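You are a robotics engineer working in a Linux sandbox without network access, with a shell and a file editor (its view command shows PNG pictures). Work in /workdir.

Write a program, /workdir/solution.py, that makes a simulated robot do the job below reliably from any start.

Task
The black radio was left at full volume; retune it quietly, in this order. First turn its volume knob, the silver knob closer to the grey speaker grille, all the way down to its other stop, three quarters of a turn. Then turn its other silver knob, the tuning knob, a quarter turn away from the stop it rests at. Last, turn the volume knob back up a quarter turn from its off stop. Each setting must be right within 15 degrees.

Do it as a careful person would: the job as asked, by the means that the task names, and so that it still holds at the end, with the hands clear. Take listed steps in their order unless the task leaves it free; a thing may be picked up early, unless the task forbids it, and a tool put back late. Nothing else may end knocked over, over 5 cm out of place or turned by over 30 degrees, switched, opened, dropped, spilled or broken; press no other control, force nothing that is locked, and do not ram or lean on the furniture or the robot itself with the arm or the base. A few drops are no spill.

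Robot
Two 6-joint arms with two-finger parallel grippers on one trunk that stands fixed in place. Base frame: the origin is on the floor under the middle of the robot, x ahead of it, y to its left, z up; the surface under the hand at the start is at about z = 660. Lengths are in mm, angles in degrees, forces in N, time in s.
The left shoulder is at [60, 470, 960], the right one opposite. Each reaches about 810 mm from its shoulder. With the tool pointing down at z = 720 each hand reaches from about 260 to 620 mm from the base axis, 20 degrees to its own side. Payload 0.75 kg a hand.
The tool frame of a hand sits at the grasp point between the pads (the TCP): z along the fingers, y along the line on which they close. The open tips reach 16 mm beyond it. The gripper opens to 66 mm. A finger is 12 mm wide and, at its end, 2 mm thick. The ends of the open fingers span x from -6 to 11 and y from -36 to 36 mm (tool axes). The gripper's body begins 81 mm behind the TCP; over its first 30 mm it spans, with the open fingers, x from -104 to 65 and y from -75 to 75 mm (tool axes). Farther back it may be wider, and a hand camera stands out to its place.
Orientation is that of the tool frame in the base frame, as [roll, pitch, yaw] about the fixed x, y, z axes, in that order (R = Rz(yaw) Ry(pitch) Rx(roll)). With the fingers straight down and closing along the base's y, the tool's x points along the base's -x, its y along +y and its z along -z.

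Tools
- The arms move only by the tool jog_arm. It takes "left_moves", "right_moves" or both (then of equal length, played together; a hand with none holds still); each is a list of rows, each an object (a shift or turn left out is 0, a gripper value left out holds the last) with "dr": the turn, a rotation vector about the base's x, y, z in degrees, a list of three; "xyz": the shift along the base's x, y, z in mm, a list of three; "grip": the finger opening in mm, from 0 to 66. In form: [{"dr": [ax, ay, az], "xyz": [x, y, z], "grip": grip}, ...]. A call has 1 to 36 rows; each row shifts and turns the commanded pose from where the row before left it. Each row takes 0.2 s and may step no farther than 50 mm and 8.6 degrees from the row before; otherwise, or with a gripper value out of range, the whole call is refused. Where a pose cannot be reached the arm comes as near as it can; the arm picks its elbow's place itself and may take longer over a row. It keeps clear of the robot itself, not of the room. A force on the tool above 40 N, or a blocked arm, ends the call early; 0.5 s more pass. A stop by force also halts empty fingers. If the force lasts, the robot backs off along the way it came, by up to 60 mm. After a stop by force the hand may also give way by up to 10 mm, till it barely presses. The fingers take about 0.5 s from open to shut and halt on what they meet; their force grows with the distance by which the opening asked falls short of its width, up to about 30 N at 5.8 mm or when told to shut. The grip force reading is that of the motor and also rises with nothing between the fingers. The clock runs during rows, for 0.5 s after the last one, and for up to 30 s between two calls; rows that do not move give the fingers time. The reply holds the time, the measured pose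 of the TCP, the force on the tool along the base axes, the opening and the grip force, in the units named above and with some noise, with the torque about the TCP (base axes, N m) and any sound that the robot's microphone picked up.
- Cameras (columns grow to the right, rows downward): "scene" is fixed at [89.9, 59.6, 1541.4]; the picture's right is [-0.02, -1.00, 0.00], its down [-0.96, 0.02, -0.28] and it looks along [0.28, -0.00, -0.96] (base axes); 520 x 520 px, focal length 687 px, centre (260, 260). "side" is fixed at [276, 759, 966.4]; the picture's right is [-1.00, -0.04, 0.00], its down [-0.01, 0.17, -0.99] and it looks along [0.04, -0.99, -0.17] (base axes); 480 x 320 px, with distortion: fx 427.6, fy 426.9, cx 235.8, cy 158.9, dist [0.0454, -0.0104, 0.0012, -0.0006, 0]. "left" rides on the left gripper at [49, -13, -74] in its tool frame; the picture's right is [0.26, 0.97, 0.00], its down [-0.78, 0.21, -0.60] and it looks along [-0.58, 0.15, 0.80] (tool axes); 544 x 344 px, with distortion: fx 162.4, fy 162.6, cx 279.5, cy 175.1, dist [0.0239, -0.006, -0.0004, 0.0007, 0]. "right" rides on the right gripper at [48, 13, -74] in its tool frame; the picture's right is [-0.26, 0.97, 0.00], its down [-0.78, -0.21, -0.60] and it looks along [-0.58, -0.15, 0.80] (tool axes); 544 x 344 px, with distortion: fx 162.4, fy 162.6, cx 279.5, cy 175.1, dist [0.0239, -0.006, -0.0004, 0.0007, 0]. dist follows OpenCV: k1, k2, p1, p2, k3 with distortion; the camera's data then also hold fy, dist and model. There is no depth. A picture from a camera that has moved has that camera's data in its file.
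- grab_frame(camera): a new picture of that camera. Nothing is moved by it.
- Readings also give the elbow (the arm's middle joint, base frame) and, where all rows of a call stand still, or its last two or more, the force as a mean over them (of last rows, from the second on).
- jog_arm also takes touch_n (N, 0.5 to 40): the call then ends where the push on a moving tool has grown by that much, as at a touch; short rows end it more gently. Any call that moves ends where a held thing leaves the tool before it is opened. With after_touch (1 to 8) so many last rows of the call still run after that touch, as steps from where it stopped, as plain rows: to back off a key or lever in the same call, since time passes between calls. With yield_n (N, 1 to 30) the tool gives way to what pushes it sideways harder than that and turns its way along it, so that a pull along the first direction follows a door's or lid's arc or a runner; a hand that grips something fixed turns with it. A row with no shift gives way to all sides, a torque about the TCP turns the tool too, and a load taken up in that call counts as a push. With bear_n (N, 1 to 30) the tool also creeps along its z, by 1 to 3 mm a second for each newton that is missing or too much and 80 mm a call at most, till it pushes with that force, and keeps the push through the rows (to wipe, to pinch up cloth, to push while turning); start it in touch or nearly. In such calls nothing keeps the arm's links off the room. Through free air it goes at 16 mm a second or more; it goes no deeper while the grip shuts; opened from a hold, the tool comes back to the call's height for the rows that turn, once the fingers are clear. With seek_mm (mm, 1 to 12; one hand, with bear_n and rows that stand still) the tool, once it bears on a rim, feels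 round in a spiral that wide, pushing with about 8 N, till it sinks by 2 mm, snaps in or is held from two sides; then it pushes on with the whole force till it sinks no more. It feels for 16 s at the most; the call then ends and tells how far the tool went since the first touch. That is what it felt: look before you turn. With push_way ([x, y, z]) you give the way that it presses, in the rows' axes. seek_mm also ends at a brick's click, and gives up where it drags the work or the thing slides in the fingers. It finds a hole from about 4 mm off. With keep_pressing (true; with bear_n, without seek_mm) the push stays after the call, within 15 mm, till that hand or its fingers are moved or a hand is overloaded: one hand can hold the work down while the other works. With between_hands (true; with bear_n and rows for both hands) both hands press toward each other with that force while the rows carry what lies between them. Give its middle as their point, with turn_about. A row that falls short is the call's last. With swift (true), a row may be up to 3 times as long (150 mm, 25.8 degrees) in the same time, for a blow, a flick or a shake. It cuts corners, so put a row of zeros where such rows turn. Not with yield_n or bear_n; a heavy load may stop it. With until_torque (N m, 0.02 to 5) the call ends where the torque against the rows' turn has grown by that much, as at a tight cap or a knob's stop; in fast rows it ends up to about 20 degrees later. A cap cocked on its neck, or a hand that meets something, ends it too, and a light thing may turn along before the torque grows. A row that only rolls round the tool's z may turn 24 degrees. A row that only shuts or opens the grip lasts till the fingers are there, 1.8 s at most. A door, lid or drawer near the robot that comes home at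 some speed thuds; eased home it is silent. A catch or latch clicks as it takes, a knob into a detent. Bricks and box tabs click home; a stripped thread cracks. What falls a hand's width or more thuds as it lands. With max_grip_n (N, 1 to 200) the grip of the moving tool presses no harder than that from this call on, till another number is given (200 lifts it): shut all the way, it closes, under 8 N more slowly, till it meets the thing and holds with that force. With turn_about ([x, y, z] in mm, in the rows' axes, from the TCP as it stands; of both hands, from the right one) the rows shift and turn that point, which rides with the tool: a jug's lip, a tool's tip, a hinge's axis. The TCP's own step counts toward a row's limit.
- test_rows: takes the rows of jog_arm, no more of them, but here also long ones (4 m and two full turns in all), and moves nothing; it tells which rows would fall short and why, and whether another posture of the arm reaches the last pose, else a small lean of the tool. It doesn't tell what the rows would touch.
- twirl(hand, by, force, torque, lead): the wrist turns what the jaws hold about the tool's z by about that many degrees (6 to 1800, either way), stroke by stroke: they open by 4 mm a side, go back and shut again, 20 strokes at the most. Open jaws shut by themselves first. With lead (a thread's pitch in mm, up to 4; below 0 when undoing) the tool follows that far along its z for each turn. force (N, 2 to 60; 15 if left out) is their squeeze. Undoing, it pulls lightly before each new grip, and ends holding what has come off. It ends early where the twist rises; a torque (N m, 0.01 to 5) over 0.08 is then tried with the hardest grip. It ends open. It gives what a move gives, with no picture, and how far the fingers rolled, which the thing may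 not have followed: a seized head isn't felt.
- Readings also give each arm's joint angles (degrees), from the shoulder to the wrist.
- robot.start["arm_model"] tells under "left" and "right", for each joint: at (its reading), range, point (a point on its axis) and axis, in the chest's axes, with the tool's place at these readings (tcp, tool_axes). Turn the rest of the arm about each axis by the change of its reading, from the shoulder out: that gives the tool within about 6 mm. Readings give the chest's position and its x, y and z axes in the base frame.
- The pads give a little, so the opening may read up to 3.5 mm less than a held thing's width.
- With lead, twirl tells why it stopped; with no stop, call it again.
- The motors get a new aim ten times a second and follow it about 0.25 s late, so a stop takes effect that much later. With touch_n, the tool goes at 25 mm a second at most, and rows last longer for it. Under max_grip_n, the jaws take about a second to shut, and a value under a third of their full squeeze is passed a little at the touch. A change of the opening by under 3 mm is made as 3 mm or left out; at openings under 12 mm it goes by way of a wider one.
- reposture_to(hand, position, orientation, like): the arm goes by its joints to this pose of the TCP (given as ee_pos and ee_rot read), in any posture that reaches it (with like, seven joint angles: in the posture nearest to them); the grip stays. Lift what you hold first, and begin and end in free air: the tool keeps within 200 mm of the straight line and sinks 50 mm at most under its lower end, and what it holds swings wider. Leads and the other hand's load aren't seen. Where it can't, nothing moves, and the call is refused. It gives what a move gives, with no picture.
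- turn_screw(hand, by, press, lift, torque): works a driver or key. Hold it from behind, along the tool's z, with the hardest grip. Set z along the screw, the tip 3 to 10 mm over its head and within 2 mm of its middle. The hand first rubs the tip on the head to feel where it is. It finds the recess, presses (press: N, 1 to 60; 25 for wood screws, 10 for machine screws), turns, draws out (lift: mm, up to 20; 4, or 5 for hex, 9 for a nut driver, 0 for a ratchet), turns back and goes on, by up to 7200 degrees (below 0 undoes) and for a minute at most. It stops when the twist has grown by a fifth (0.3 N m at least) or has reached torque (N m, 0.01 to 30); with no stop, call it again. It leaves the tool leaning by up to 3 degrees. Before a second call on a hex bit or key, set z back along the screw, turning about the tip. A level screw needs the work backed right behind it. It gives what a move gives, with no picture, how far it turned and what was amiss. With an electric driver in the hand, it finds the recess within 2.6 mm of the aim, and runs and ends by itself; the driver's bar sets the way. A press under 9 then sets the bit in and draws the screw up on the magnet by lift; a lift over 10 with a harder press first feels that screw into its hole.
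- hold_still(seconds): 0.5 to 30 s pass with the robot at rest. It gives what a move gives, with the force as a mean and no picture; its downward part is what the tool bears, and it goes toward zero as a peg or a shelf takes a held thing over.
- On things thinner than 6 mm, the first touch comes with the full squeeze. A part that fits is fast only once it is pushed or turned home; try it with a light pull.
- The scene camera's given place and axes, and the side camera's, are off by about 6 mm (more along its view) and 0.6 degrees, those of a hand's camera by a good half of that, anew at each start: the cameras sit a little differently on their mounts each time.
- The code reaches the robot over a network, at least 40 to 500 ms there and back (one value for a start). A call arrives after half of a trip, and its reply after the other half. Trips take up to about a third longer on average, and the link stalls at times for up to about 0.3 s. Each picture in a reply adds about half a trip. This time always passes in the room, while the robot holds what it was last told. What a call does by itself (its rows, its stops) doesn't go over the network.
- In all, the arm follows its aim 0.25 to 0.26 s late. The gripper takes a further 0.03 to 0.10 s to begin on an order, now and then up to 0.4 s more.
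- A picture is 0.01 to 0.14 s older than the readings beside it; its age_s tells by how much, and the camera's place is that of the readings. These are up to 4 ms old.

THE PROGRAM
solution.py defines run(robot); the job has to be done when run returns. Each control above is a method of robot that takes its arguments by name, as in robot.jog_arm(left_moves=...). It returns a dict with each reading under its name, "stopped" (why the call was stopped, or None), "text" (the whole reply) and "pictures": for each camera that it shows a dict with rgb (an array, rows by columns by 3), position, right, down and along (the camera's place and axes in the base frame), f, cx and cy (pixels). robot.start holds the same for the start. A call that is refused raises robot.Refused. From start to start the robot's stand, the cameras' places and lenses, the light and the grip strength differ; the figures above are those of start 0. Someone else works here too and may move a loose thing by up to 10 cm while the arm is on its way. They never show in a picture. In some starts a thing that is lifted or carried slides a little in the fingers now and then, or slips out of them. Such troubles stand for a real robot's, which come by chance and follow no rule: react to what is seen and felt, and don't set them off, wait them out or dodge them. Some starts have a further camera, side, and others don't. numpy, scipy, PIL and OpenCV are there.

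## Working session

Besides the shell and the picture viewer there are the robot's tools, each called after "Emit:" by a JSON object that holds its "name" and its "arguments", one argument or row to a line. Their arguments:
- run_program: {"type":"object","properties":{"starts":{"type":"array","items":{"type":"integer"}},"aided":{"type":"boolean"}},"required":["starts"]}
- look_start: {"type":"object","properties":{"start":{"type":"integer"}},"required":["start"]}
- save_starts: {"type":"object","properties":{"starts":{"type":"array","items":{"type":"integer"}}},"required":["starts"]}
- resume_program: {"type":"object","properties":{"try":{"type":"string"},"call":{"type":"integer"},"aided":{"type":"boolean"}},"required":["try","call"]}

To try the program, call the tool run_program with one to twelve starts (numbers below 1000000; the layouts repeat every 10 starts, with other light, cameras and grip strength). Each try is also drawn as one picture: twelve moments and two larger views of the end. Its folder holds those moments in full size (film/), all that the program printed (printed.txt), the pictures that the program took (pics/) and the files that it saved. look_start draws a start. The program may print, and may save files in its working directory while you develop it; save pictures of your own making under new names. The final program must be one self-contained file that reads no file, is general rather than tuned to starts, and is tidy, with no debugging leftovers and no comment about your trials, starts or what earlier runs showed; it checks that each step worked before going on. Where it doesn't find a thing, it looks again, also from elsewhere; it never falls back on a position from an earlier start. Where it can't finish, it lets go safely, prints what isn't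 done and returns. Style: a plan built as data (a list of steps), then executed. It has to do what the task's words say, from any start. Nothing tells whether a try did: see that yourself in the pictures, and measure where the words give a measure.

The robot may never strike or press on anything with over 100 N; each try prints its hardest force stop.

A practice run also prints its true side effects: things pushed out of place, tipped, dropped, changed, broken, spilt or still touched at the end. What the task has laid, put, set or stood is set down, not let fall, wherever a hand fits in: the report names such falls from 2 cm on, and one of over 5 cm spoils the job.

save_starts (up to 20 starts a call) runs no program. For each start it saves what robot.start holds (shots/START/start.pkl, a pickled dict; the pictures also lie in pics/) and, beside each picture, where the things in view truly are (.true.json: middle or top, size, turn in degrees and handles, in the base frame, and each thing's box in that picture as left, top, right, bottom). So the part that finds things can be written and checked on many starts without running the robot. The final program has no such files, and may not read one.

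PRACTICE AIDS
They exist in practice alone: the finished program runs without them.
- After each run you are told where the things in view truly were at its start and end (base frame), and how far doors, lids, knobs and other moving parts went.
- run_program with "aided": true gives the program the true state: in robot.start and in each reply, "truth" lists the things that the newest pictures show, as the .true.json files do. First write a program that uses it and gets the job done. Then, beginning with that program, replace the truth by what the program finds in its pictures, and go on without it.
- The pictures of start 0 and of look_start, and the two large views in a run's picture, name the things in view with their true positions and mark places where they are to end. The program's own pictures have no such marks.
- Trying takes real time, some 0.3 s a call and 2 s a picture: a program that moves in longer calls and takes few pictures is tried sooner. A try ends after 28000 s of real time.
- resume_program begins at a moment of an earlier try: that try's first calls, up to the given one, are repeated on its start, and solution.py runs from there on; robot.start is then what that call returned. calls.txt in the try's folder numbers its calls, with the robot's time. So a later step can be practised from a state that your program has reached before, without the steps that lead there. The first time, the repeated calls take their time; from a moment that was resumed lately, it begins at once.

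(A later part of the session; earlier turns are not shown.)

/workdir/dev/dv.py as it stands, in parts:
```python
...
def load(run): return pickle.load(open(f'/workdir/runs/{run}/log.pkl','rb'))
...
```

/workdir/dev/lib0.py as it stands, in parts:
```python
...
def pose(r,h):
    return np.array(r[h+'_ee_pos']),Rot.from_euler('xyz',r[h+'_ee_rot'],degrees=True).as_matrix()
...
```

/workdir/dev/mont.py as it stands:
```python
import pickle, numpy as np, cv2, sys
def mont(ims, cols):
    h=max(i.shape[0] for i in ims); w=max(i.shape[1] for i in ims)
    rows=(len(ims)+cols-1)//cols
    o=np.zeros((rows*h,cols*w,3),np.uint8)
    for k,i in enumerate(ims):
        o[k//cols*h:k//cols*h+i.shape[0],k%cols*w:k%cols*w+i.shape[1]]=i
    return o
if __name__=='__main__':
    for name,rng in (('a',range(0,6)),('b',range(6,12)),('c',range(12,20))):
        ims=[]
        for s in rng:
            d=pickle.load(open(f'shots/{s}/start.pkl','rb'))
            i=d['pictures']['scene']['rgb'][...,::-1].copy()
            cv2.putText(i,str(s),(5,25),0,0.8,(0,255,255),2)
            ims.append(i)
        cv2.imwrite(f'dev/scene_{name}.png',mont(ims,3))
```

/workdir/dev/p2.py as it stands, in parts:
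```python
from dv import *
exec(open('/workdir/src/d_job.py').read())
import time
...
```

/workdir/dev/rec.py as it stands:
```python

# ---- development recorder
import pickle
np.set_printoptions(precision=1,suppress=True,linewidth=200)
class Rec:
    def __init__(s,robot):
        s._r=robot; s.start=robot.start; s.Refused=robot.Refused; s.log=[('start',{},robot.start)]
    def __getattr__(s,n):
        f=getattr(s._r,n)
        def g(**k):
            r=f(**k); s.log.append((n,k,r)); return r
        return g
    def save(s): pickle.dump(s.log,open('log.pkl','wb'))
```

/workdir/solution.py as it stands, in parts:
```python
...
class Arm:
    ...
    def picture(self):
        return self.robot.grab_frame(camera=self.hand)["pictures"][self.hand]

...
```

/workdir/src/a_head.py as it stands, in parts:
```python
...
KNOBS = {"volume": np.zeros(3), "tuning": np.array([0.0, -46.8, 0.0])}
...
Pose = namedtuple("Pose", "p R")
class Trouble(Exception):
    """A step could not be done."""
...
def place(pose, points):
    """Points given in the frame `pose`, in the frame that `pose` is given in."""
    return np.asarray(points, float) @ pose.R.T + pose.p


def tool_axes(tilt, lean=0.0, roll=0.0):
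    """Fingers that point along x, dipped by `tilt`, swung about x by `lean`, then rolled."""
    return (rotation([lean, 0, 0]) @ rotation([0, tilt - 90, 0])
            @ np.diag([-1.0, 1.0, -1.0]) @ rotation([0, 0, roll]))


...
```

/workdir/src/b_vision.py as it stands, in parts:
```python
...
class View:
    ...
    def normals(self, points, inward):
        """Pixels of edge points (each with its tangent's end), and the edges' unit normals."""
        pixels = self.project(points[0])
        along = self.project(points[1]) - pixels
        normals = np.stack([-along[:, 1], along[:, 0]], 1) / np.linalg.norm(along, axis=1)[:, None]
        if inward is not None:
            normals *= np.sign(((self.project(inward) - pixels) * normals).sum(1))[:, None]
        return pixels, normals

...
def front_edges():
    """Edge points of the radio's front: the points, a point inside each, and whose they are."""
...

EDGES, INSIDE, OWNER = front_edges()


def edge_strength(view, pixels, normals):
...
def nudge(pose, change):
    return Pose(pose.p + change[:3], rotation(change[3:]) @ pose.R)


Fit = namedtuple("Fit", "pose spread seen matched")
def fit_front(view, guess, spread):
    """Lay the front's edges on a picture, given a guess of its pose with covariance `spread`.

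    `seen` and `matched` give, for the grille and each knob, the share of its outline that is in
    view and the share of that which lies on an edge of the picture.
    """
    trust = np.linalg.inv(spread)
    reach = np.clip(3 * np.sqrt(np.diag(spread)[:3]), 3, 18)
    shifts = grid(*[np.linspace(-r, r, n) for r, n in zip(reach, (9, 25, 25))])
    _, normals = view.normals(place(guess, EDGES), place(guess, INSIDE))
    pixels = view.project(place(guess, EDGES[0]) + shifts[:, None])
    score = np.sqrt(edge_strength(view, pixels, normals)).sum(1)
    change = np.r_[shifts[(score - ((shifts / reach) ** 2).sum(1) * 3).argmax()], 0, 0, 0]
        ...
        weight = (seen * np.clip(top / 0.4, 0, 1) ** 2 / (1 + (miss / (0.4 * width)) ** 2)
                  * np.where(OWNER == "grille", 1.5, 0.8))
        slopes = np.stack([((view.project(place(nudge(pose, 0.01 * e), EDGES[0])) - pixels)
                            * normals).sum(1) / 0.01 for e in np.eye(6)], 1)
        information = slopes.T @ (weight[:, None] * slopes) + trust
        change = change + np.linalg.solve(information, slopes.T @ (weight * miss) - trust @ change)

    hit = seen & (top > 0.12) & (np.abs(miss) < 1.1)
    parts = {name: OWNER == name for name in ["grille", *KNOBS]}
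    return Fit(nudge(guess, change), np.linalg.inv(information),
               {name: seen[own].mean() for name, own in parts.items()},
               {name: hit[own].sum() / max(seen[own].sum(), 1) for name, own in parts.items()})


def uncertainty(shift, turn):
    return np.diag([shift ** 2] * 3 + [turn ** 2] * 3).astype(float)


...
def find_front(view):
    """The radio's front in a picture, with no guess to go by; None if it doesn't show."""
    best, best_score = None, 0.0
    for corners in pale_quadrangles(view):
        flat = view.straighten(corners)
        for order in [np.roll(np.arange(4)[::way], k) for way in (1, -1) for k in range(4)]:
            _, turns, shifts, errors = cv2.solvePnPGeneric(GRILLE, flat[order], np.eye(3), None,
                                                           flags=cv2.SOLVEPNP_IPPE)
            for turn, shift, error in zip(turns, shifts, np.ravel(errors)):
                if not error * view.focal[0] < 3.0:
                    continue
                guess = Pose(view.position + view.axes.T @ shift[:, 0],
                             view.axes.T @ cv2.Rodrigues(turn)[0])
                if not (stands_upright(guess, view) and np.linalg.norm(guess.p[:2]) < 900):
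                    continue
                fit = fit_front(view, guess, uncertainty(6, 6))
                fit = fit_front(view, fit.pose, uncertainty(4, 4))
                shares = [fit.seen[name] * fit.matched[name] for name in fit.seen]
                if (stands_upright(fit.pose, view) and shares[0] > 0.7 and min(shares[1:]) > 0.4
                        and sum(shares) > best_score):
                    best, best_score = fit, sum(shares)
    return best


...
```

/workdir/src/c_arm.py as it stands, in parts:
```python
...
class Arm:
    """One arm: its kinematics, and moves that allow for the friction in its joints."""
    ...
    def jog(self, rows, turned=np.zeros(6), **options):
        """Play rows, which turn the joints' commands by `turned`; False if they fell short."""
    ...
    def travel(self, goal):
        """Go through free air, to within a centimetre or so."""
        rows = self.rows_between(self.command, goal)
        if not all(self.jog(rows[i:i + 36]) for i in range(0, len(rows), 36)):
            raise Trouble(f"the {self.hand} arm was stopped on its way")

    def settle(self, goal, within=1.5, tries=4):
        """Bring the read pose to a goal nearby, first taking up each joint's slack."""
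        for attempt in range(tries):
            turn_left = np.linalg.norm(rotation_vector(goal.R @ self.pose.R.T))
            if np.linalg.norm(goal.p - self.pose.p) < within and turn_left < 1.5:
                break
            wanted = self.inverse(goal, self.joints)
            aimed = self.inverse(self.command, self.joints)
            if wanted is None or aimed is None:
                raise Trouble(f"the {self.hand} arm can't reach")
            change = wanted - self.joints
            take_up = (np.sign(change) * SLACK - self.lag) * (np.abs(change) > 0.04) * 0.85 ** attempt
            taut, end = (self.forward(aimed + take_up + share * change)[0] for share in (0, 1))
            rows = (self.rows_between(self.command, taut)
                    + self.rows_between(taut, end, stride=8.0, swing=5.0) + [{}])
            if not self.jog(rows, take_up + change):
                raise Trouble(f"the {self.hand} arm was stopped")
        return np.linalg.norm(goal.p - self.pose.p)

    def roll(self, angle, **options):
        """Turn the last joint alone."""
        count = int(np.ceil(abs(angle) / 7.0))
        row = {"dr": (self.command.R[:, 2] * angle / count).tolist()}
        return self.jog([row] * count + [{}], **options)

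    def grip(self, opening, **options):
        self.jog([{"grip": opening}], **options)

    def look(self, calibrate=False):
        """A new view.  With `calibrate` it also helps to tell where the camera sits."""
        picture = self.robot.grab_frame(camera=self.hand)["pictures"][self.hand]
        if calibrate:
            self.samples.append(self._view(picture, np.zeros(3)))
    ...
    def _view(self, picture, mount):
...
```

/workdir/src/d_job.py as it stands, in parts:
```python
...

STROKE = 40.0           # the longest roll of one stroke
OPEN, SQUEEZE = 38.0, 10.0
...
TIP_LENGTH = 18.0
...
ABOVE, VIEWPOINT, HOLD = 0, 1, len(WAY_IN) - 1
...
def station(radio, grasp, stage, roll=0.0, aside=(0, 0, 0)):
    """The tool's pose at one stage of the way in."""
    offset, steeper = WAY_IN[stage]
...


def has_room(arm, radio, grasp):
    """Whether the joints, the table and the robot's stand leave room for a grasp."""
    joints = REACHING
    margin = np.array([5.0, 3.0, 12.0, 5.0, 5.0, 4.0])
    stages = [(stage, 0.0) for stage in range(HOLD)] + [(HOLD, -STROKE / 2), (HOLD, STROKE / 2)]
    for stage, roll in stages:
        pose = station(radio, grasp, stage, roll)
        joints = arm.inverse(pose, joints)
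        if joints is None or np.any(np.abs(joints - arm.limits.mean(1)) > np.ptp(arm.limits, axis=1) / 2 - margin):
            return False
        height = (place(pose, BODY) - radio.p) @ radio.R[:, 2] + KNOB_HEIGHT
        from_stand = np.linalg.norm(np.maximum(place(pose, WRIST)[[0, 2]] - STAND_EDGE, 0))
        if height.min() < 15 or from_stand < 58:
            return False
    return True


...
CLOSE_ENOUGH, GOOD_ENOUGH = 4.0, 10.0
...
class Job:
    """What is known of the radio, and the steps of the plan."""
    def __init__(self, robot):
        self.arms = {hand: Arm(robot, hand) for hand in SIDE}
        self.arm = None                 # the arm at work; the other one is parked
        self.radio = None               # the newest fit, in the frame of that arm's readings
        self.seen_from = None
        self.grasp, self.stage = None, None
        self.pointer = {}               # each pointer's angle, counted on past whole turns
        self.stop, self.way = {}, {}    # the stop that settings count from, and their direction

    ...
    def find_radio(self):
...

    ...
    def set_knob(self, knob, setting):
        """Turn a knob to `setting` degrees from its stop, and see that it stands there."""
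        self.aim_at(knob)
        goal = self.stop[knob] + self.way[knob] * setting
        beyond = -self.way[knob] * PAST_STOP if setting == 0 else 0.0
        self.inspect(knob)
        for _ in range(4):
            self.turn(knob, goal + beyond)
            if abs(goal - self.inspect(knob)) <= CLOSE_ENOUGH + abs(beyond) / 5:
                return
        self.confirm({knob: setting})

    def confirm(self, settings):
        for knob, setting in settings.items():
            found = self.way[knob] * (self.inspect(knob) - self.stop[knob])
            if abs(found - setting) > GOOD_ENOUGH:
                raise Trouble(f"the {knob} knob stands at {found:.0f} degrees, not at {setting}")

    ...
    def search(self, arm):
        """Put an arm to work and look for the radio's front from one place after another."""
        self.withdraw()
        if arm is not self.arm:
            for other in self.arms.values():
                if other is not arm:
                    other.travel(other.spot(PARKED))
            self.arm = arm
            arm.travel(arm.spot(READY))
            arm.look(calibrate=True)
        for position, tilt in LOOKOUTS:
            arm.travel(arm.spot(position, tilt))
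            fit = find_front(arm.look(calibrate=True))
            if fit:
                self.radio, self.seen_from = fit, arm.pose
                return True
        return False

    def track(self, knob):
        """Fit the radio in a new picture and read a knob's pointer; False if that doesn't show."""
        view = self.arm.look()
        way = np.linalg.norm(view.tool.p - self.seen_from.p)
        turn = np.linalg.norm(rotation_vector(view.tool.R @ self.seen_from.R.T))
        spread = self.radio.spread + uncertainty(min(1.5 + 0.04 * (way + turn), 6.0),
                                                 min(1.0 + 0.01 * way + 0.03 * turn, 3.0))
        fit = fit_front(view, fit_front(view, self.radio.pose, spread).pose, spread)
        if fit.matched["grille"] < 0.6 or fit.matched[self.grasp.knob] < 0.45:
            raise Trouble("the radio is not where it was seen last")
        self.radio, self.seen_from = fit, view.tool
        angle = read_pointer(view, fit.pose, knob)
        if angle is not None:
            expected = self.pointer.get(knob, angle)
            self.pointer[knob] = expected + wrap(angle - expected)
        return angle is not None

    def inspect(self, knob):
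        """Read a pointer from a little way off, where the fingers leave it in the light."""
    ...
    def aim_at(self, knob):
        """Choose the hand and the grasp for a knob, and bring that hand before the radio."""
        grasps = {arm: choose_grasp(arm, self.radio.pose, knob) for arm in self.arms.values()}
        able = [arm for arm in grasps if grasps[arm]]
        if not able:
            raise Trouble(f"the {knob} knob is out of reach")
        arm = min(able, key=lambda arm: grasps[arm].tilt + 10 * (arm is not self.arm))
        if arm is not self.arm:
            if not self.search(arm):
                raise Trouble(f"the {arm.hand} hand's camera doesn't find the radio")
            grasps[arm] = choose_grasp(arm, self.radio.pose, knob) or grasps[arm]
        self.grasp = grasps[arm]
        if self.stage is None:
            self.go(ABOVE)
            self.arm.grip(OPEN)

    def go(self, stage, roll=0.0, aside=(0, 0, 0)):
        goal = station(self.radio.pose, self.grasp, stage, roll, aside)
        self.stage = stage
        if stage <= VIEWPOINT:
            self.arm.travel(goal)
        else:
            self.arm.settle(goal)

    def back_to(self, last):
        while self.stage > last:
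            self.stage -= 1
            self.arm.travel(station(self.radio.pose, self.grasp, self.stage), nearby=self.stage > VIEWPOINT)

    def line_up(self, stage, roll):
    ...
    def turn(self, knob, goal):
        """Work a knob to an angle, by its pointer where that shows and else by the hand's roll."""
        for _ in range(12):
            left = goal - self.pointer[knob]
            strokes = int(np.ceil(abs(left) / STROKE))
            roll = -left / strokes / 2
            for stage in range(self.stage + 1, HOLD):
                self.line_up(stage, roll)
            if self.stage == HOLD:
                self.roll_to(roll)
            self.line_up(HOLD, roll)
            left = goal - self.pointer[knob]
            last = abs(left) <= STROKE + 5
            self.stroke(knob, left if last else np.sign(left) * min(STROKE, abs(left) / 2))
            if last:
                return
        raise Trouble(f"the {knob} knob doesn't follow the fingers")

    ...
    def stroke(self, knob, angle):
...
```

```bash
cd /workdir; python3 - <<'E'
s=open('/workdir/src/c_arm.py').read()
s=s.replace('''                raise Trouble(f"the {self.hand} arm was stopped")
        return np.linalg.norm(goal.p - self.pose.p)

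    def roll(self, angle, **options):
        """Turn the last joint alone."""
        count = int(np.ceil(abs(angle) / 7.0))
        row = {"dr": (self.command.R[:, 2] * angle / count).tolist()}
        return self.jog([row] * count + [{}], **options)

    def grip(self, opening, **options):
        self.jog([{"grip": opening}], **options)
''','''                raise Trouble(f"the {self.hand} arm was stopped")

    def roll(self, angle):
        """Turn the last joint alone."""
        count = int(abs(angle) / 7.0) + 1
        row = {"dr": (self.command.R[:, 2] * angle / count).tolist()}
        if not self.jog([row] * count + [{}]):
            raise Trouble(f"the {self.hand} wrist was stopped")

    def grip(self, opening, **options):
        self.jog([{"grip": opening}], **options)

    def spot(self, position, tilt=90.0):
        """A pose that is given for the left hand, mirrored for the right one."""
        return Pose(np.array(position) * [1, self.side, 1], tool_axes(tilt))
''')
s=s.replace("def settle(self, goal, within=1.5, tries=4):","def settle(self, goal, tries, within=1.5):")
open('/workdir/src/c_arm.py','w').write(s)

s=open('/workdir/src/d_job.py').read()
def rep(a,b):
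    global s
    assert a in s,a
    s=s.replace(a,b)
rep('''        self.seen_from = None
''','''        self.seen_from, self.lost = None, True
''')
rep('''        self.inspect(knob)
        for _ in range(4):
            self.turn(knob, goal + beyond)
            if abs(goal - self.inspect(knob)) <= CLOSE_ENOUGH + abs(beyond) / 5:
                return
''','''        for _ in range(4):
            if abs(goal - self.inspect(knob)) <= CLOSE_ENOUGH + abs(beyond) / 5:
                return
            self.turn(knob, goal + beyond)
''')
rep('''        for knob, setting in settings.items():
''','''        for knob, setting in settings.items():
            self.aim_at(knob)
''')
rep('''self.radio, self.seen_from = fit, arm.pose
''','''self.radio, self.seen_from, self.lost = fit, arm.pose, False
''')
rep('''        grasps = {arm:''','''        if self.lost:
            self.find_radio()
        grasps = {arm:''')
rep('''    def go(self, stage, roll=0.0, aside=(0, 0, 0)):''','''    def go(self, stage, roll=0.0, aside=(0, 0, 0), tries=3):''')
rep("self.arm.settle(goal)","self.arm.settle(goal, tries)")
rep('''            self.stage -= 1
            self.arm.travel(station(self.radio.pose, self.grasp, self.stage), nearby=self.stage > VIEWPOINT)
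''','''            self.go(self.stage - 1, tries=1)
''')
rep('''            strokes = int(np.ceil(abs(left) / STROKE))
            roll = -left / strokes / 2
''','''            roll = -next_stroke(left) / 2
''')
rep('''            last = abs(left) <= STROKE + 5
            self.stroke(knob, left if last else np.sign(left) * min(STROKE, abs(left) / 2))
            if last:
                return
''','''            self.stroke(knob, next_stroke(left))
            if next_stroke(left) == left:
                return
''')
rep('''def has_room(''','''def next_stroke(angle):
    """The first of the equal strokes that make up a turn."""
    return angle / (int(abs(angle) / STROKE) + 1)


def has_room(''')
rep('''    for attempt in range(tries):
        try:
            if attempt and job.radio:
                job.find_radio()
                job.aim_at("volume")
            step.action(job, *step.arguments)
            return True
        except troubles as trouble:
            print(f"{step.what}: {trouble}")
''','''    for _ in range(tries):
        try:
            step.action(job, *step.arguments)
            return True
        except troubles as trouble:
            print(f"{step.what}: {trouble}")
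            job.lost = True
''')
rep("STROKE = 40.0 ","STROKE = 44.0 ")
open('/workdir/src/d_job.py','w').write(s)
E
cat > dev/e2.py <<'E'
_run=run;TR=[];NOTE=[]
_track=Job.track
def tru(robot):
    for n,k,r in robot.log[::-1]:
        if 'truth' in r and r.get('pictures'):
            T={t['name']:t for t in r['truth']}
            return [T.get(n,{}).get('now') for n in('radio volume knob','radio tuning knob')]
def track(self,knob):
    rb=self.arm.robot
    try: r=_track(self,knob)
    except Trouble:
        TR.append(dict(i=len(rb.log)-1,lost=True,fit=tuple(map(lambda x:tuple(x) if isinstance(x,Pose) else x,self.radio)),mount=self.arm.mount,hand=self.arm.hand));raise
    goal=station(self.radio.pose,self.grasp,self.stage);tips=[0,0,TIP_LENGTH]
    miss=(place(self.arm.pose,tips)-place(goal,tips))@self.radio.pose.R
    TR.append(dict(i=len(rb.log)-1,lost=False,stage=self.stage,knob=knob,grasp=tuple(self.grasp),read=r,ptr=self.pointer.get(knob),true=tru(rb),miss=miss,
        fit=tuple(map(lambda x:tuple(x) if isinstance(x,Pose) else x,self.radio)),mount=self.arm.mount,hand=self.arm.hand))
    return r
Job.track=track
def run(robot):
    robot=Rec(robot)
    try: _run(robot)
    finally:
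        robot.save();pickle.dump(TR,open('tr.pkl','wb'))
E
cat > build.sh <<'E'
cd /workdir
if [ "$1" = dev ]; then cat src/a_head.py src/b_vision.py src/c_arm.py src/d_job.py dev/rec.py dev/e2.py > solution.py
else cat src/a_head.py src/b_vision.py src/c_arm.py src/d_job.py > solution.py; fi
python3 -c "import solution"
E
sh build.sh dev
```

```text
(no output)
```

Emit:
{"name": "run_program", "arguments": {
  "starts": [0,1,2],
  "aided": true
}}

```text
start 0: the program ran to its end; ended at 302 s after 178 calls; force stops 0; side effects: none; picture: runs/007_start0/film.png
truly, at the start (base frame, mm): radio volume knob middle [461.0, 48.0, 716.0], turned to 270.0 degrees (shut 0.0, open 270.0); radio tuning knob middle [461.0, 1.0, 716.0], turned to 0.0 degrees (shut 0.0, open 270.0); radio middle [512.0, 100.0, 756.0], turned -90.0 degrees; dog towel middle [312.0, -322.0, 671.0], its own corners [[172.0, -221.0, 663.0], [170.0, -229.0, 669.0], [166.0, -235.0, 675.0], [185.0, -220.0, 680.0]], 26% lying open; lift table top middle [450.0, 0.0, 638.0], slid to -0.0 (shut 0.0, open 300.0); pin brush middle [566.0, -295.0, 678.0], turned -20.0 degrees
truly, at the end (base frame, mm): radio volume knob middle [457.0, 48.0, 716.0], turned to 90.2 degrees (shut 0.0, open 270.0); radio tuning knob middle [457.0, 1.0, 716.0], turned to 90.1 degrees (shut 0.0, open 270.0); radio middle [509.0, 100.0, 756.0], turned -90.0 degrees; dog towel middle [312.0, -322.0, 671.0], its own corners [[172.0, -221.0, 663.0], [170.0, -229.0, 669.0], [166.0, -235.0, 675.0], [185.0, -220.0, 680.0]], 26% lying open; lift table top middle [450.0, 0.0, 638.0], slid to -0.0 (shut 0.0, open 300.0); pin brush middle [566.0, -295.0, 678.0], turned -20.0 degrees
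truly, parts that move: radio volume knob turns from 0 (shut) to 270 (open) degrees: 270 at the start, -0 to 270 on the way, 90.2 at the end; radio tuning knob turns from 0 (shut) to 270 (open) degrees: 0 at the start, 0 to 90.5 on the way, 90.1 at the end; lift table top slides from 0 (shut) to 300 (open) mm: -0 at the start, -0 to -0 on the way, -0 at the end
Done: the radio is retuned and its volume is a quarter turn up.

start 1: the program ran to its end; ended at 255 s after 197 calls; force stops 0; side effects: none; picture: runs/007_start1/film.png
truly, at the start (base frame, mm): radio volume knob middle [511.0, 98.0, 716.0], turned to 270.0 degrees (shut 0.0, open 270.0); radio tuning knob middle [511.0, 51.0, 716.0], turned to 0.0 degrees (shut 0.0, open 270.0); radio middle [562.0, 150.0, 756.0], turned -90.0 degrees; dog towel middle [362.0, -272.0, 671.0], its own corners [[222.0, -170.0, 663.0], [220.0, -179.0, 669.0], [216.0, -185.0, 675.0], [235.0, -170.0, 680.0]], 26% lying open; lift table top middle [500.0, 50.0, 638.0], slid to -0.0 (shut 0.0, open 300.0)
truly, at the end (base frame, mm): radio volume knob middle [508.0, 98.0, 716.0], turned to 90.2 degrees (shut 0.0, open 270.0); radio tuning knob middle [508.0, 51.0, 716.0], turned to 90.0 degrees (shut 0.0, open 270.0); radio middle [560.0, 150.0, 756.0], turned -90.0 degrees; dog towel middle [362.0, -272.0, 671.0], its own corners [[222.0, -170.0, 663.0], [220.0, -179.0, 669.0], [216.0, -185.0, 675.0], [235.0, -170.0, 680.0]], 26% lying open; lift table top middle [500.0, 50.0, 638.0], slid to -0.0 (shut 0.0, open 300.0); pin brush middle [616.0, -245.0, 678.0], turned -20.0 degrees
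truly, parts that move: radio volume knob turns from 0 (shut) to 270 (open) degrees: 270 at the start, -0 to 270 on the way, 90.2 at the end; radio tuning knob turns from 0 (shut) to 270 (open) degrees: 0 at the start, 0 to 90 on the way, 90 at the end; lift table top slides from 0 (shut) to 300 (open) mm: -0 at the start, -0 to -0 on the way, -0 at the end
Done: the radio is retuned and its volume is a quarter turn up.

start 2: the program ran to its end; ended at 298 s after 198 calls; force stops 0; side effects: none; picture: runs/007_start2/film.png
truly, at the start (base frame, mm): radio volume knob middle [511.0, 48.0, 716.0], turned to 270.0 degrees (shut 0.0, open 270.0); radio tuning knob middle [511.0, 1.0, 716.0], turned to 0.0 degrees (shut 0.0, open 270.0); radio middle [562.0, 100.0, 756.0], turned -90.0 degrees; lift table top middle [500.0, 0.0, 638.0], slid to -0.0 (shut 0.0, open 300.0); dog towel middle [362.0, -322.0, 671.0], its own corners [[222.0, -220.0, 663.0], [220.0, -229.0, 669.0], [216.0, -235.0, 675.0], [235.0, -220.0, 680.0]], 26% lying open; pin brush middle [616.0, -295.0, 678.0], turned -20.0 degrees
truly, at the end (base frame, mm): radio volume knob middle [507.0, 49.0, 716.0], turned to 90.2 degrees (shut 0.0, open 270.0); radio tuning knob middle [507.0, 2.0, 716.0], turned to 90.1 degrees (shut 0.0, open 270.0); dog towel middle [362.0, -322.0, 671.0], its own corners [[222.0, -220.0, 663.0], [220.0, -229.0, 669.0], [216.0, -235.0, 675.0], [235.0, -220.0, 680.0]], 26% lying open; radio middle [559.0, 100.0, 756.0], turned -90.0 degrees; lift table top middle [500.0, 0.0, 638.0], slid to -0.0 (shut 0.0, open 300.0); pin brush middle [616.0, -295.0, 678.0], turned -20.0 degrees
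truly, parts that move: radio volume knob turns from 0 (shut) to 270 (open) degrees: 270 at the start, -0 to 270 on the way, 90.2 at the end; radio tuning knob turns from 0 (shut) to 270 (open) degrees: 0 at the start, 0 to 90.2 on the way, 90.1 at the end; lift table top slides from 0 (shut) to 300 (open) mm: -0 at the start, -0 to -0 on the way, -0 at the end
Done: the radio is retuned and its volume is a quarter turn up.
```

```bash
cd /workdir/dev; cat > an.py <<'E'
import pickle,sys,glob,numpy as np,re
np.set_printoptions(precision=1,suppress=True,linewidth=200)
verbose='-v' in sys.argv
for pat in [a for a in sys.argv[1:] if a!='-v']:
  for d in sorted(glob.glob(f'/workdir/runs/{pat}')):
    try: TR=pickle.load(open(d+'/tr.pkl','rb'));L=pickle.load(open(d+'/log.pkl','rb'))
    except Exception as e: print(d,e);continue
    ok=[t for t in TR if not t['lost']]
    g=min(t['fit'][3]['grille'] for t in ok);k=min(t['fit'][3][t['grasp'][0]] for t in ok)
    F=max(np.linalg.norm(r['left_ft_force']) for n,kk,r in L[1:] if 'left_ft_force' in r)
    W=[r['left_gripper_width'] for n,kk,r in L[1:] if kk.get('max_grip_n')]
    vp=[t for t in ok if t['stage']==1]
    print(d[14:],'pics',len(TR),'lost',len(TR)-len(ok),f'minmatch {g:.2f} {k:.2f} maxF {F:.0f} width {min(W)}-{max(W)} strokes {len(W)}','vp unread',sum(not t['read'] for t in vp),'/',len(vp),'mount',ok[-1]['mount'],sorted({t['grasp'] for t in ok}))
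    if verbose:
        for t in TR:
            if t['lost']: print('  lost');continue
            tr=t['true'] and t['true'][t['knob']=='tuning']
            print('  ',t['i'],t['knob'][0],t['stage'],'R' if t['read'] else '-',f"{t['ptr']:.0f}" if t['ptr'] is not None else None,tr,t['miss'],' '.join(f"{t['fit'][2][k]:.1f}/{t['fit'][3][k]:.2f}" for k in t['fit'][2]))
E
python3 an.py -v 007_start2 007_start0; python3 an.py 007_start1
```

```text
007_start2 pics 42 lost 0 minmatch 0.91 0.72 maxF 24 width 26.7-27.9 strokes 16 vp unread 0 / 13 mount [ 4.2 -0.8 -7.6] [('tuning', 27, -10.0), ('volume', 24, 0.0)]
   11 v 1 R 270 270.0 [-0.7 -0.2  3.8] 0.7/0.98 1.0/1.00 1.0/0.97
   13 t 1 R 358 0.0 [ 0.  -1.5  4. ] 0.7/1.00 1.0/1.00 1.0/1.00
   15 v 1 R 270 270.0 [-0.6 -0.6  3.7] 0.7/1.00 1.0/1.00 1.0/0.94
   19 v 2 R 270 270.0 [-0.5  0.6 -4.4] 0.6/1.00 1.0/0.94 0.7/1.00
   22 v 3 R 269 270.0 [ 0.  -1.   0.8] 0.5/1.00 1.0/0.97 0.3/1.00
   24 v 4 - 269 270.0 [-0.9  0.9 -0.8] 0.5/1.00 1.0/0.92 0.0/0.00
   32 v 4 R 237 236.2 [ 1.1 -0.9  1.7] 0.5/1.00 1.0/0.81 0.0/0.00
   40 v 4 R 192 193.6 [-0.4  0.7  0.7] 0.5/1.00 1.0/0.75 0.0/0.00
   48 v 4 R 152 151.5 [ 2.7  0.6 -0.5] 0.5/1.00 1.0/0.81 0.0/0.00
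   51 v 4 R 150 151.5 [-1.1 -0.9 -0.8] 0.5/1.00 1.0/0.75 0.0/0.00
   57 v 4 R 106 106.6 [0.1 0.7 0.3] 0.5/1.00 1.0/0.89 0.0/0.00
   64 v 4 R 63 62.8 [-0.7  0.5 -0.8] 0.5/1.00 1.0/0.89 0.0/0.00
   70 v 4 - 26 19.5 [1.  0.5 0.9] 0.5/1.00 1.0/0.72 0.0/0.00
   77 v 1 R -0 0.0 [  3.    4.4 -15.4] 0.7/1.00 1.0/1.00 1.0/0.94
   79 t 1 R 359 0.0 [ 1.2  3.9 -0.9] 0.5/1.00 1.0/0.97 1.0/0.97
   82 t 2 - 359 0.0 [-1.7 -0.7  1.3] 0.2/1.00 0.5/1.00 1.0/0.94
   84 t 3 - 359 0.0 [-0.2  0.2 -0.6] 0.1/0.92 0.0/0.00 1.0/0.92
   87 t 4 - 359 0.0 [ 0.   0.4 -0. ] 0.1/1.00 0.0/0.00 1.0/0.89
   95 t 4 - 389 16.5 [ 0.2 -0.8 -0.4] 0.1/1.00 0.0/0.00 1.0/0.83
   103 t 4 - 418 35.8 [ 0.5  0.6 -1.4] 0.1/1.00 0.0/0.00 1.0/0.83
   110 t 1 R 418 58.5 [  3.9   4.8 -20.5] 0.4/1.00 1.0/1.00 1.0/0.94
   114 t 2 R 417 58.5 [-1.1 -0.8  2.8] 0.2/1.00 0.6/1.00 1.0/0.94
   118 t 3 R 419 58.5 [ 0.7 -0.5  1. ] 0.1/1.00 0.0/0.00 1.0/0.92
   121 t 4 - 419 58.5 [ 0.  -1.1 -0.7] 0.1/1.00 0.0/0.00 1.0/0.83
   128 t 1 R 440 80.4 [  3.4   6.  -20. ] 0.4/1.00 1.0/1.00 1.0/0.94
   131 t 2 R 439 80.4 [-1.9 -1.3  0.8] 0.3/1.00 0.8/1.00 1.0/0.92
   133 t 3 R 439 80.4 [-0.4  0.7 -0.5] 0.1/1.00 0.2/1.00 1.0/0.92
   135 t 4 - 439 80.4 [ 0.4  1.  -0.4] 0.1/1.00 0.0/0.00 1.0/0.81
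   142 t 1 R 450 90.2 [  2.8   3.8 -19.5] 0.4/1.00 1.0/1.00 1.0/0.94
   144 v 1 R 0 0.0 [ -0.9   0.8 -17.1] 0.7/0.98 1.0/0.97 1.0/0.94
   148 v 2 R 1 0.0 [0.3 0.8 0.3] 0.6/0.91 1.0/0.94 1.0/0.92
   151 v 3 R -8 0.0 [0.7 0.9 0.2] 0.5/0.98 1.0/0.89 1.0/0.94
   153 v 4 R -9 0.0 [-1.4 -0.3  1. ] 0.4/0.97 1.0/0.75 0.8/0.93
   161 v 4 R 29 27.9 [ 0.   1.8 -1.9] 0.4/0.97 1.0/0.81 0.7/0.92
   169 v 4 R 48 48.7 [ 0.4 -0.   0.2] 0.4/0.97 1.0/0.86 0.7/0.92
   176 v 1 R 76 76.6 [  1.1   0.7 -15.4] 0.7/1.00 1.0/0.97 1.0/0.94
   179 v 2 R 76 76.6 [ 0.8 -0.7  0.7] 0.6/0.91 1.0/0.94 1.0/0.94
   182 v 3 R 75 76.6 [0.1 0.6 0.2] 0.5/0.98 1.0/0.94 0.9/1.00
   185 v 4 R 75 76.6 [ 0.1 -0.2  0.5] 0.5/0.98 1.0/0.72 0.6/0.95
   192 v 1 R 91 90.2 [  2.2   2.6 -18. ] 0.7/1.00 1.0/0.94 1.0/0.94
   194 v 1 R 91 90.2 [ -2.7   3.2 -17. ] 0.7/1.00 1.0/0.94 1.0/0.97
   196 t 1 R 450 90.1 [0.6 3.3 1.8] 0.5/1.00 1.0/1.00 1.0/0.97
007_start0 pics 37 lost 0 minmatch 0.93 0.67 maxF 25 width 26.9-28.3 strokes 16 vp unread 0 / 11 mount [-3.  -0.4  4.4] [('tuning', 27, -5.0), ('volume', 24, 0.0), ('volume', 27, 0.0)]
   11 v 1 R 271 270.0 [7.  3.8 7.3] 0.7/1.00 1.0/0.97 1.0/0.92
   13 t 1 R 360 0.0 [ 2.7 -0.4  6.5] 0.7/1.00 1.0/1.00 1.0/0.92
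   15 v 1 R 271 270.0 [-1.1  4.1 -3.5] 0.7/1.00 1.0/0.97 1.0/0.97
   19 v 2 R 270 270.0 [ 1.8  0.9 -2.6] 0.6/1.00 1.0/0.92 0.7/0.88
   22 v 3 - 270 270.0 [1.7 0.9 0.9] 0.5/1.00 1.0/0.97 0.3/1.00
   24 v 4 - 270 270.0 [0.3 1.4 0.8] 0.3/1.00 1.0/0.83 0.0/1.00
   32 v 4 - 230 237.5 [-0.7 -1.4  1. ] 0.3/1.00 1.0/0.81 0.0/1.00
   39 v 4 R 197 197.3 [-0.7  0.6 -0.1] 0.3/1.00 1.0/0.69 0.0/0.00
   47 v 4 R 154 155.9 [ 2.5 -1.6  0. ] 0.3/1.00 1.0/0.69 0.0/1.00
   53 v 4 R 122 122.7 [2.  0.4 0.3] 0.3/1.00 1.0/0.81 0.0/0.00
   61 v 4 R 77 79.9 [-0.  -1.5  0.3] 0.3/1.00 1.0/0.75 0.0/0.00
   69 v 4 R 37 36.4 [-0.1 -1.6  2.9] 0.3/1.00 1.0/0.67 0.1/0.67
   72 v 4 R 37 36.4 [ 1.8  0.  -0.4] 0.3/1.00 1.0/0.78 0.0/0.00
   78 v 4 R 12 12.2 [ 2.2  0.7 -0.3] 0.4/1.00 1.0/0.86 0.2/1.00
   85 v 1 R 1 0.0 [ -1.8   5.2 -16.1] 0.7/1.00 1.0/1.00 1.0/0.97
   87 t 1 R 359 0.0 [1.8 5.8 1.9] 0.6/1.00 1.0/0.92 1.0/0.94
   91 t 2 - 359 0.0 [ 0.1  3.1 -4.7] 0.3/1.00 0.5/0.89 1.0/0.94
   94 t 3 R 356 0.0 [-0.4  0.7  0.3] 0.2/1.00 0.0/1.00 1.0/0.81
   96 t 4 - 356 0.0 [-0.2  0.4  0.2] 0.1/1.00 0.0/0.00 1.0/0.83
   102 t 4 R 381 22.2 [ 1.2  0.2 -1.1] 0.1/1.00 0.0/0.00 1.0/0.78
   107 t 4 R 403 46.8 [1.6 0.4 0.9] 0.1/1.00 0.0/0.00 1.0/0.83
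   115 t 4 - 426 66.6 [-2.3  2.2 -4.4] 0.1/1.00 0.0/0.00 1.0/0.89
   119 t 4 - 426 66.6 [ 0.6 -1.3  0.7] 0.1/1.00 0.0/0.00 0.9/0.76
   126 t 1 R 449 90.5 [  1.9   6.2 -19.1] 0.5/1.00 1.0/1.00 1.0/0.94
   128 v 1 R 1 0.0 [ -2.5   5.5 -15.3] 0.7/1.00 1.0/1.00 1.0/1.00
   131 v 2 - 1 0.0 [1.4 0.5 0.4] 0.6/1.00 1.0/0.97 1.0/0.94
   133 v 3 - 1 0.0 [ 0.7  2.  -0.5] 0.5/0.98 1.0/0.86 1.0/0.89
   135 v 4 R -10 0.0 [ 0.  -0.7  1.1] 0.4/0.93 0.9/0.71 0.8/0.89
   143 v 4 - 24 28.8 [-0.1  1.7 -0.7] 0.4/0.93 1.0/0.72 0.8/0.87
   151 v 4 - 57 52.2 [ 0.4 -0.8 -0.1] 0.4/0.93 1.0/0.74 0.8/0.90
   158 v 1 R 74 74.7 [ -2.8   4.2 -16.7] 0.7/1.00 1.0/0.97 1.0/0.97
   161 v 2 R 75 74.7 [1.4 0.7 2. ] 0.6/1.00 1.0/0.94 1.0/0.94
   163 v 3 R 74 74.7 [ 1.7  0.7 -0.5] 0.5/0.96 1.0/0.92 0.9/0.91
   165 v 4 - 74 74.7 [ 0.5  1.1 -0.3] 0.5/1.00 1.0/0.78 0.6/1.00
   172 v 1 R 90 90.2 [ -2.9   4.2 -17.7] 0.7/0.99 1.0/1.00 1.0/0.97
   174 v 1 R 89 90.2 [ -2.6   5.3 -15.6] 0.7/1.00 1.0/1.00 1.0/0.94
   176 t 1 R 449 90.1 [0.8 4.9 2.1] 0.6/1.00 1.0/0.92 1.0/1.00
007_start1 pics 42 lost 0 minmatch 0.88 0.50 maxF 24 width 26.9-28.1 strokes 16 vp unread 0 / 12 mount [0.2 0.6 5. ] [('tuning', 24, 0.0), ('volume', 24, 0.0)]
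```

View /workdir/runs/007_start2/film.png

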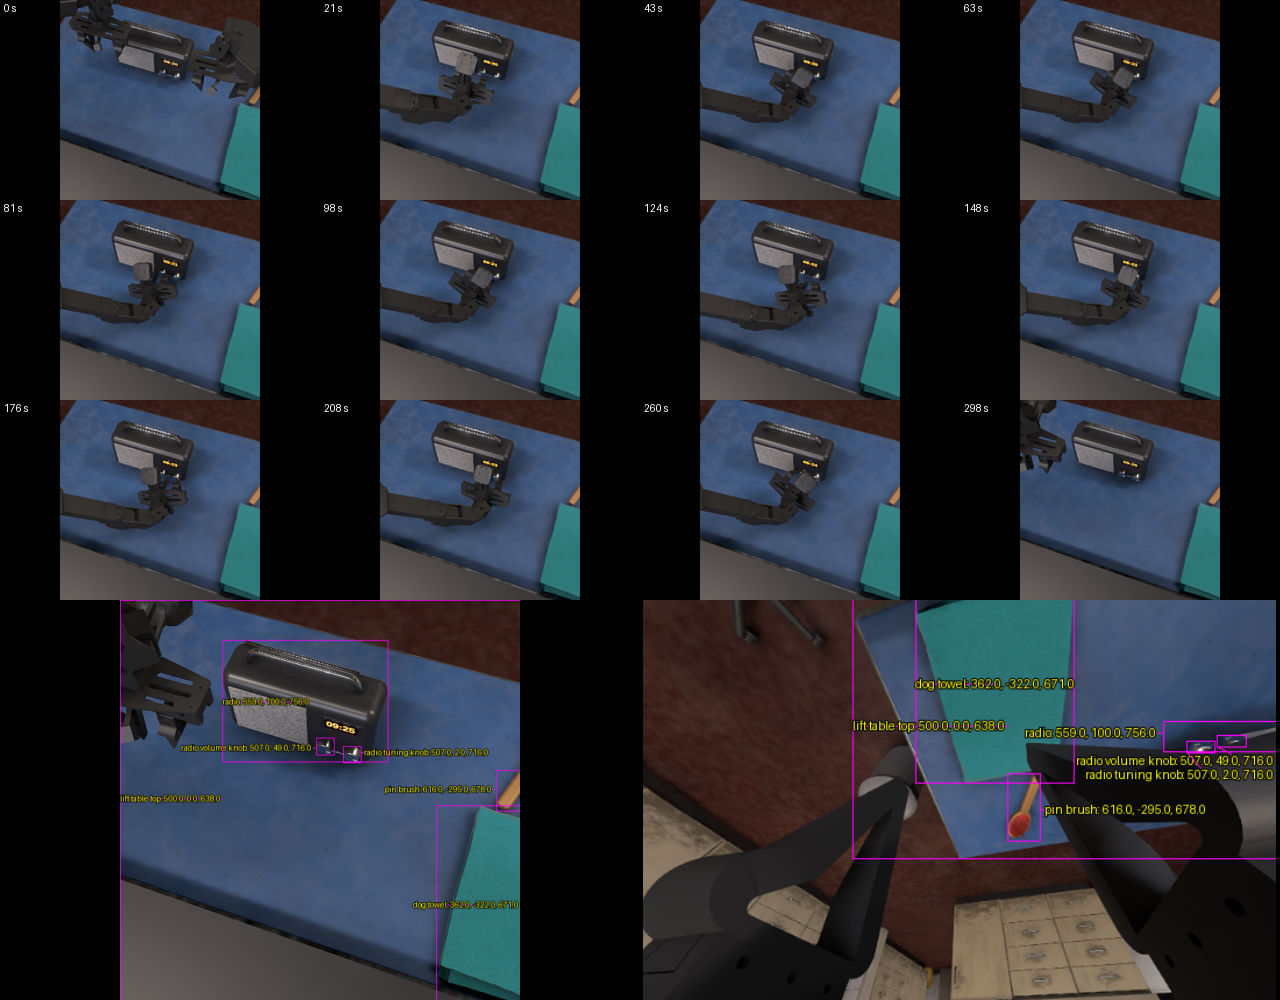

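```bash
cd /workdir/dev; cat > st.py <<'E'
from dv import *
import re
for run in sys.argv[1:]:
    L=load(run);print(run)
    def ang(i,d):
        while 0<=i<len(L):
            r=L[i][2]
            if r.get('pictures') and 'truth' in r:
                T={t['name']:t for t in r['truth']};return np.array([T.get(n,{}).get('now',np.nan) for n in('radio volume knob','radio tuning knob')])
            i+=d
    for i,(n,k,r) in enumerate(L):
        if k.get('max_grip_n'):
            k2,r2=L[i+1][1:]
            cmd=sum(np.linalg.norm(x.get('dr',[0])) for x in k2['left_moves'])
            dq=np.array(r2['left_joint angles'])-r['left_joint angles']
            snd=re.findall(r'(?i)sound[^\n]*|click[^\n]*',r2['text']+L[i+2][2]['text'])
            print(f'{cmd:5.1f}',dq,'knob',ang(i,-1),ang(i,1)-ang(i,-1),'w',r['left_gripper_width'],r2['left_gripper_width'],r2['left_grasp_force'],snd)
E
python3 st.py 007_start2 007_start0
cat > lo.py <<'E'
from dv import *
import dv
rng=np.random.default_rng(0)
res=[]
for run in sys.argv[1:]:
    L=load(run);TR=pickle.load(open(f'/workdir/runs/{run}/tr.pkl','rb'))
    class F: start=L[0][2]
    a=Arm(F,'left')
    for t in TR[::2]:
        j=t['i']
        while 'left_gripper_width' not in L[j][2]: j-=1
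        a.opening=L[j][2]['left_gripper_width']
        v=a._view(L[t['i']][2]['pictures']['left'],t['mount']);P=Pose(*t['fit'][0]);k=t['grasp'][0]
        def q(f):
            n={'grille':96,'volume':36,'tuning':36}
            return f.matched['grille'],f.matched[k],sum(n[x]*f.seen[x]*f.matched[x] for x in n)/max(sum(n[x]*f.seen[x] for x in n),1)
        res.append((1,t['stage'],*q(Fit(P,*t['fit'][1:]))))
        for _ in range(3):
            th=rng.uniform(0,6.28);d=rng.uniform(20,100)
            G=nudge(P,np.r_[d*np.cos(th),d*np.sin(th),0,0,0,0]);sp=uncertainty(4,2)
            f=fit_front(v,fit_front(v,G,sp).pose,sp)
            if np.linalg.norm(f.pose.p-P.p)>5: res.append((0,t['stage'],*q(f)))
R=np.array(res)
for g in(1,0):
  for st in((1,),(2,3,4)):
    r=R[(R[:,0]==g)&np.isin(R[:,1],st)]
    print(g,st,len(r));print(np.percentile(r[:,2:],[0,5,50,95,100],axis=0).T)
E
python3 lo.py 007_start0 007_start1 007_start2
```

```text
007_start2
 39.8 [ 0.2  0.4  0.  -0.6  0.3  0.6 39.1] knob [270.   0.] [-33.8   0. ] w 27.9 27.4 10.6 []
 41.1 [ 0.1  0.   0.  -0.6  1.   1.1 40.1] knob [236.2   0. ] [-42.6   0. ] w 27.6 27.4 11.8 []
 40.3 [ 0.3  0.5  0.  -0.5  0.2  1.1 39.4] knob [193.6   0. ] [-42.1   0. ] w 27.6 27.2 10.1 ['clickt: 66.8']
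 40.0 [ 0.3 -0.1  0.  -0.3  1.3  0.7 38.4] knob [151.5   0. ] [-44.9   0. ] w 27.9 27.2 10.6 []
 38.7 [ 0.1  0.1  0.  -0.8  1.2  0.7 36.9] knob [106.6   0. ] [-43.8   0. ] w 27.6 27.4 11.0 ['clickt: 92.9']
 36.2 [ 0.3  0.   0.  -0.1  0.4  0.7 35.2] knob [62.8  0. ] [-43.3   0. ] w 27.6 26.9 9.7 []
 36.2 [ 0.1  0.   0.  -0.4  0.6  0.9 34.7] knob [19.5  0. ] [-19.5   0. ] w 27.9 27.9 11.8 ['clickt: 114.5']
 29.7 [ -0.2   0.    0.    0.6  -1.2  -0.6 -27.8] knob [0. 0.] [ 0.  16.5] w 27.7 27.7 9.3 []
 29.7 [ -0.1   0.    0.    0.5  -0.6  -0.4 -28.1] knob [ 0.  16.5] [ 0.  19.3] w 27.6 27.0 9.9 []
 29.7 [ -0.2  -0.2   0.    0.4  -0.4  -0.5 -27.9] knob [ 0.  35.8] [ 0.  22.7] w 27.4 27.3 10.7 []
 29.0 [ -0.1  -0.2   0.    0.8  -1.4  -0.3 -27. ] knob [ 0.  58.5] [ 0.  21.9] w 27.4 27.2 10.7 []
  8.6 [-0.1  0.   0.   0.   0.  -0.1 -8.4] knob [ 0.  80.4] [0.  9.8] w 27.0 27.2 9.0 ['click']
 33.1 [ -0.1   0.    0.    0.   -0.4  -0.2 -32.4] knob [ 0.  90.2] [27.9  0. ] w 27.2 26.9 8.4 []
 30.7 [ -0.1  -0.4   0.    0.6  -0.6  -0.7 -29.1] knob [27.9 90.2] [20.8 -0.1] w 27.4 26.9 9.8 []
 42.4 [ -0.1   0.    0.    0.6  -0.4  -0.4 -41.3] knob [48.7 90.1] [27.9  0. ] w 27.4 27.4 12.6 []
 14.9 [  0.    0.    0.    0.    0.1  -0.1 -14.4] knob [76.6 90.1] [13.6  0. ] w 26.7 26.7 9.0 ['click']
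007_start0
 39.9 [ 0.1  0.4  0.  -0.6  0.4  0.7 38.7] knob [270.   0.] [-32.5   0. ] w 27.6 27.6 10.8 []
 39.9 [-0.1  0.   0.  -0.3  0.4  0.7 39. ] knob [237.5   0. ] [-40.2   0. ] w 26.9 27.6 12.0 []
 41.3 [ 0.5  0.3  0.  -0.4  0.4  0.8 40. ] knob [197.3   0. ] [-41.4   0. ] w 27.6 27.1 10.3 ['clickt: 70.4']
 40.9 [ 0.1 -0.1  0.  -0.1  0.7  0.7 39.5] knob [155.9   0. ] [-33.2   0. ] w 27.8 28.3 11.4 []
 43.8 [ 0.2  0.   0.  -0.2  1.1  0.7 42.5] knob [122.7   0. ] [-42.8   0. ] w 27.6 27.6 11.5 ['clickt: 94.8']
 43.4 [ 0.2  0.5  0.  -0.8  0.7  0.9 42.2] knob [79.9  0. ] [-43.5   0. ] w 27.6 27.8 9.3 []
 23.1 [ 0.1  0.   0.   0.   0.1  0.1 22.6] knob [36.4  0. ] [-24.2   0. ] w 27.6 26.6 8.2 []
 21.5 [ 0.1  0.1  0.   0.   0.   0.1 20.6] knob [12.2  0. ] [-12.2   0. ] w 26.9 26.6 7.8 ['clickt: 137.1']
 31.2 [ -0.1   0.1   0.    0.    0.2  -0.2 -30.4] knob [0. 0.] [ 0.  22.2] w 28.1 27.1 8.5 []
 34.2 [  0.    0.    0.    0.1   0.1  -0.2 -33.2] knob [ 0.  22.2] [ 0.  24.6] w 28.3 27.4 8.7 []
 23.2 [  0.    0.    0.    0.   -0.2  -0.1 -22.5] knob [ 0.  46.8] [ 0.  19.8] w 28.3 27.1 9.0 []
 23.2 [  0.    0.    0.    0.2  -0.1  -0.2 -22.8] knob [ 0.  66.6] [ 0.  23.9] w 27.6 26.6 8.1 ['click']
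 33.5 [ -0.1   0.1   0.   -0.1   0.   -0.2 -32.9] knob [ 0.  90.5] [28.8 -0.1] w 27.4 26.9 10.6 []
 33.5 [  0.   -0.3   0.    0.3   0.   -0.6 -33. ] knob [28.8 90.4] [23.4 -0.1] w 27.4 26.9 9.0 []
 33.5 [  0.    0.    0.    0.1   0.    0.  -32.4] knob [52.2 90.3] [22.5 -0.1] w 27.6 26.9 9.3 []
 16.7 [  0.    0.    0.    0.    0.    0.1 -15.8] knob [74.7 90.2] [15.5 -0.1] w 26.9 26.6 7.6 ['click']
1 (1,) 20
[[0.96 0.96 1.   1.   1.  ]
 [0.94 0.94 0.99 1.   1.  ]
 [0.97 0.97 0.98 1.   1.  ]]
1 (2, 3, 4) 41
[[0.9  0.91 1.   1.   1.  ]
 [0.5  0.58 0.83 0.94 0.97]
 [0.79 0.8  0.91 0.95 0.99]]
0 (1,) 49
[[0.14 0.21 0.38 0.73 0.96]
 [0.   0.   0.22 0.63 0.97]
 [0.12 0.17 0.34 0.54 0.65]]
0 (2, 3, 4) 103
[[0.   0.   0.53 0.9  1.  ]
 [0.   0.   0.17 0.53 0.97]
 [0.   0.   0.43 0.64 0.77]]<string>:127: RuntimeWarning: invalid value encountered in divide
```

```bash
cd /workdir; python3 - <<'E'
def edit(f,pairs):
    s=open(f).read()
    for a,b in pairs:
        assert a in s,a
        s=s.replace(a,b)
    open(f,'w').write(s)
edit('src/b_vision.py',[
('''        normals = np.stack([-along[:, 1], along[:, 0]], 1) / np.linalg.norm(along, axis=1)[:, None]
''','''        along /= np.linalg.norm(along, axis=1)[:, None] + 1e-9
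        normals = np.stack([-along[:, 1], along[:, 0]], 1)
'''),
('''    `seen` and `matched` give, for the grille and each knob, the share of its outline that is in
    view and the share of that which lies on an edge of the picture.''',
'''    `seen` and `matched` give, for the grille, each knob and all of them, the share of the outline
    that is in view and the share of that which lies on an edge of the picture.'''),
('''    parts = {name: OWNER == name for name in ["grille", *KNOBS]}
''','''    parts = {name: OWNER == name for name in PARTS}
    parts["all"] = np.ones(len(OWNER), bool)
'''),
('''EDGES, INSIDE, OWNER = front_edges()
''','''EDGES, INSIDE, OWNER = front_edges()
PARTS = ["grille", *KNOBS]
'''),
("for name in fit.seen]","for name in PARTS]"),
])
edit('src/d_job.py',[
('''fit.matched["grille"] < 0.6 or fit.matched[self.grasp.knob] < 0.45''','''fit.matched["all"] < 0.7 or fit.matched[self.grasp.knob] < 0.4'''),
("        for _ in range(4):\n            if abs(goal","        for _ in range(6):\n            if abs(goal"),
])
edit('dev/an.py',[("t['fit'][3]['grille']","t['fit'][3].get('all',0)")])
E
sh build.sh dev
```

```text
(no output)
```

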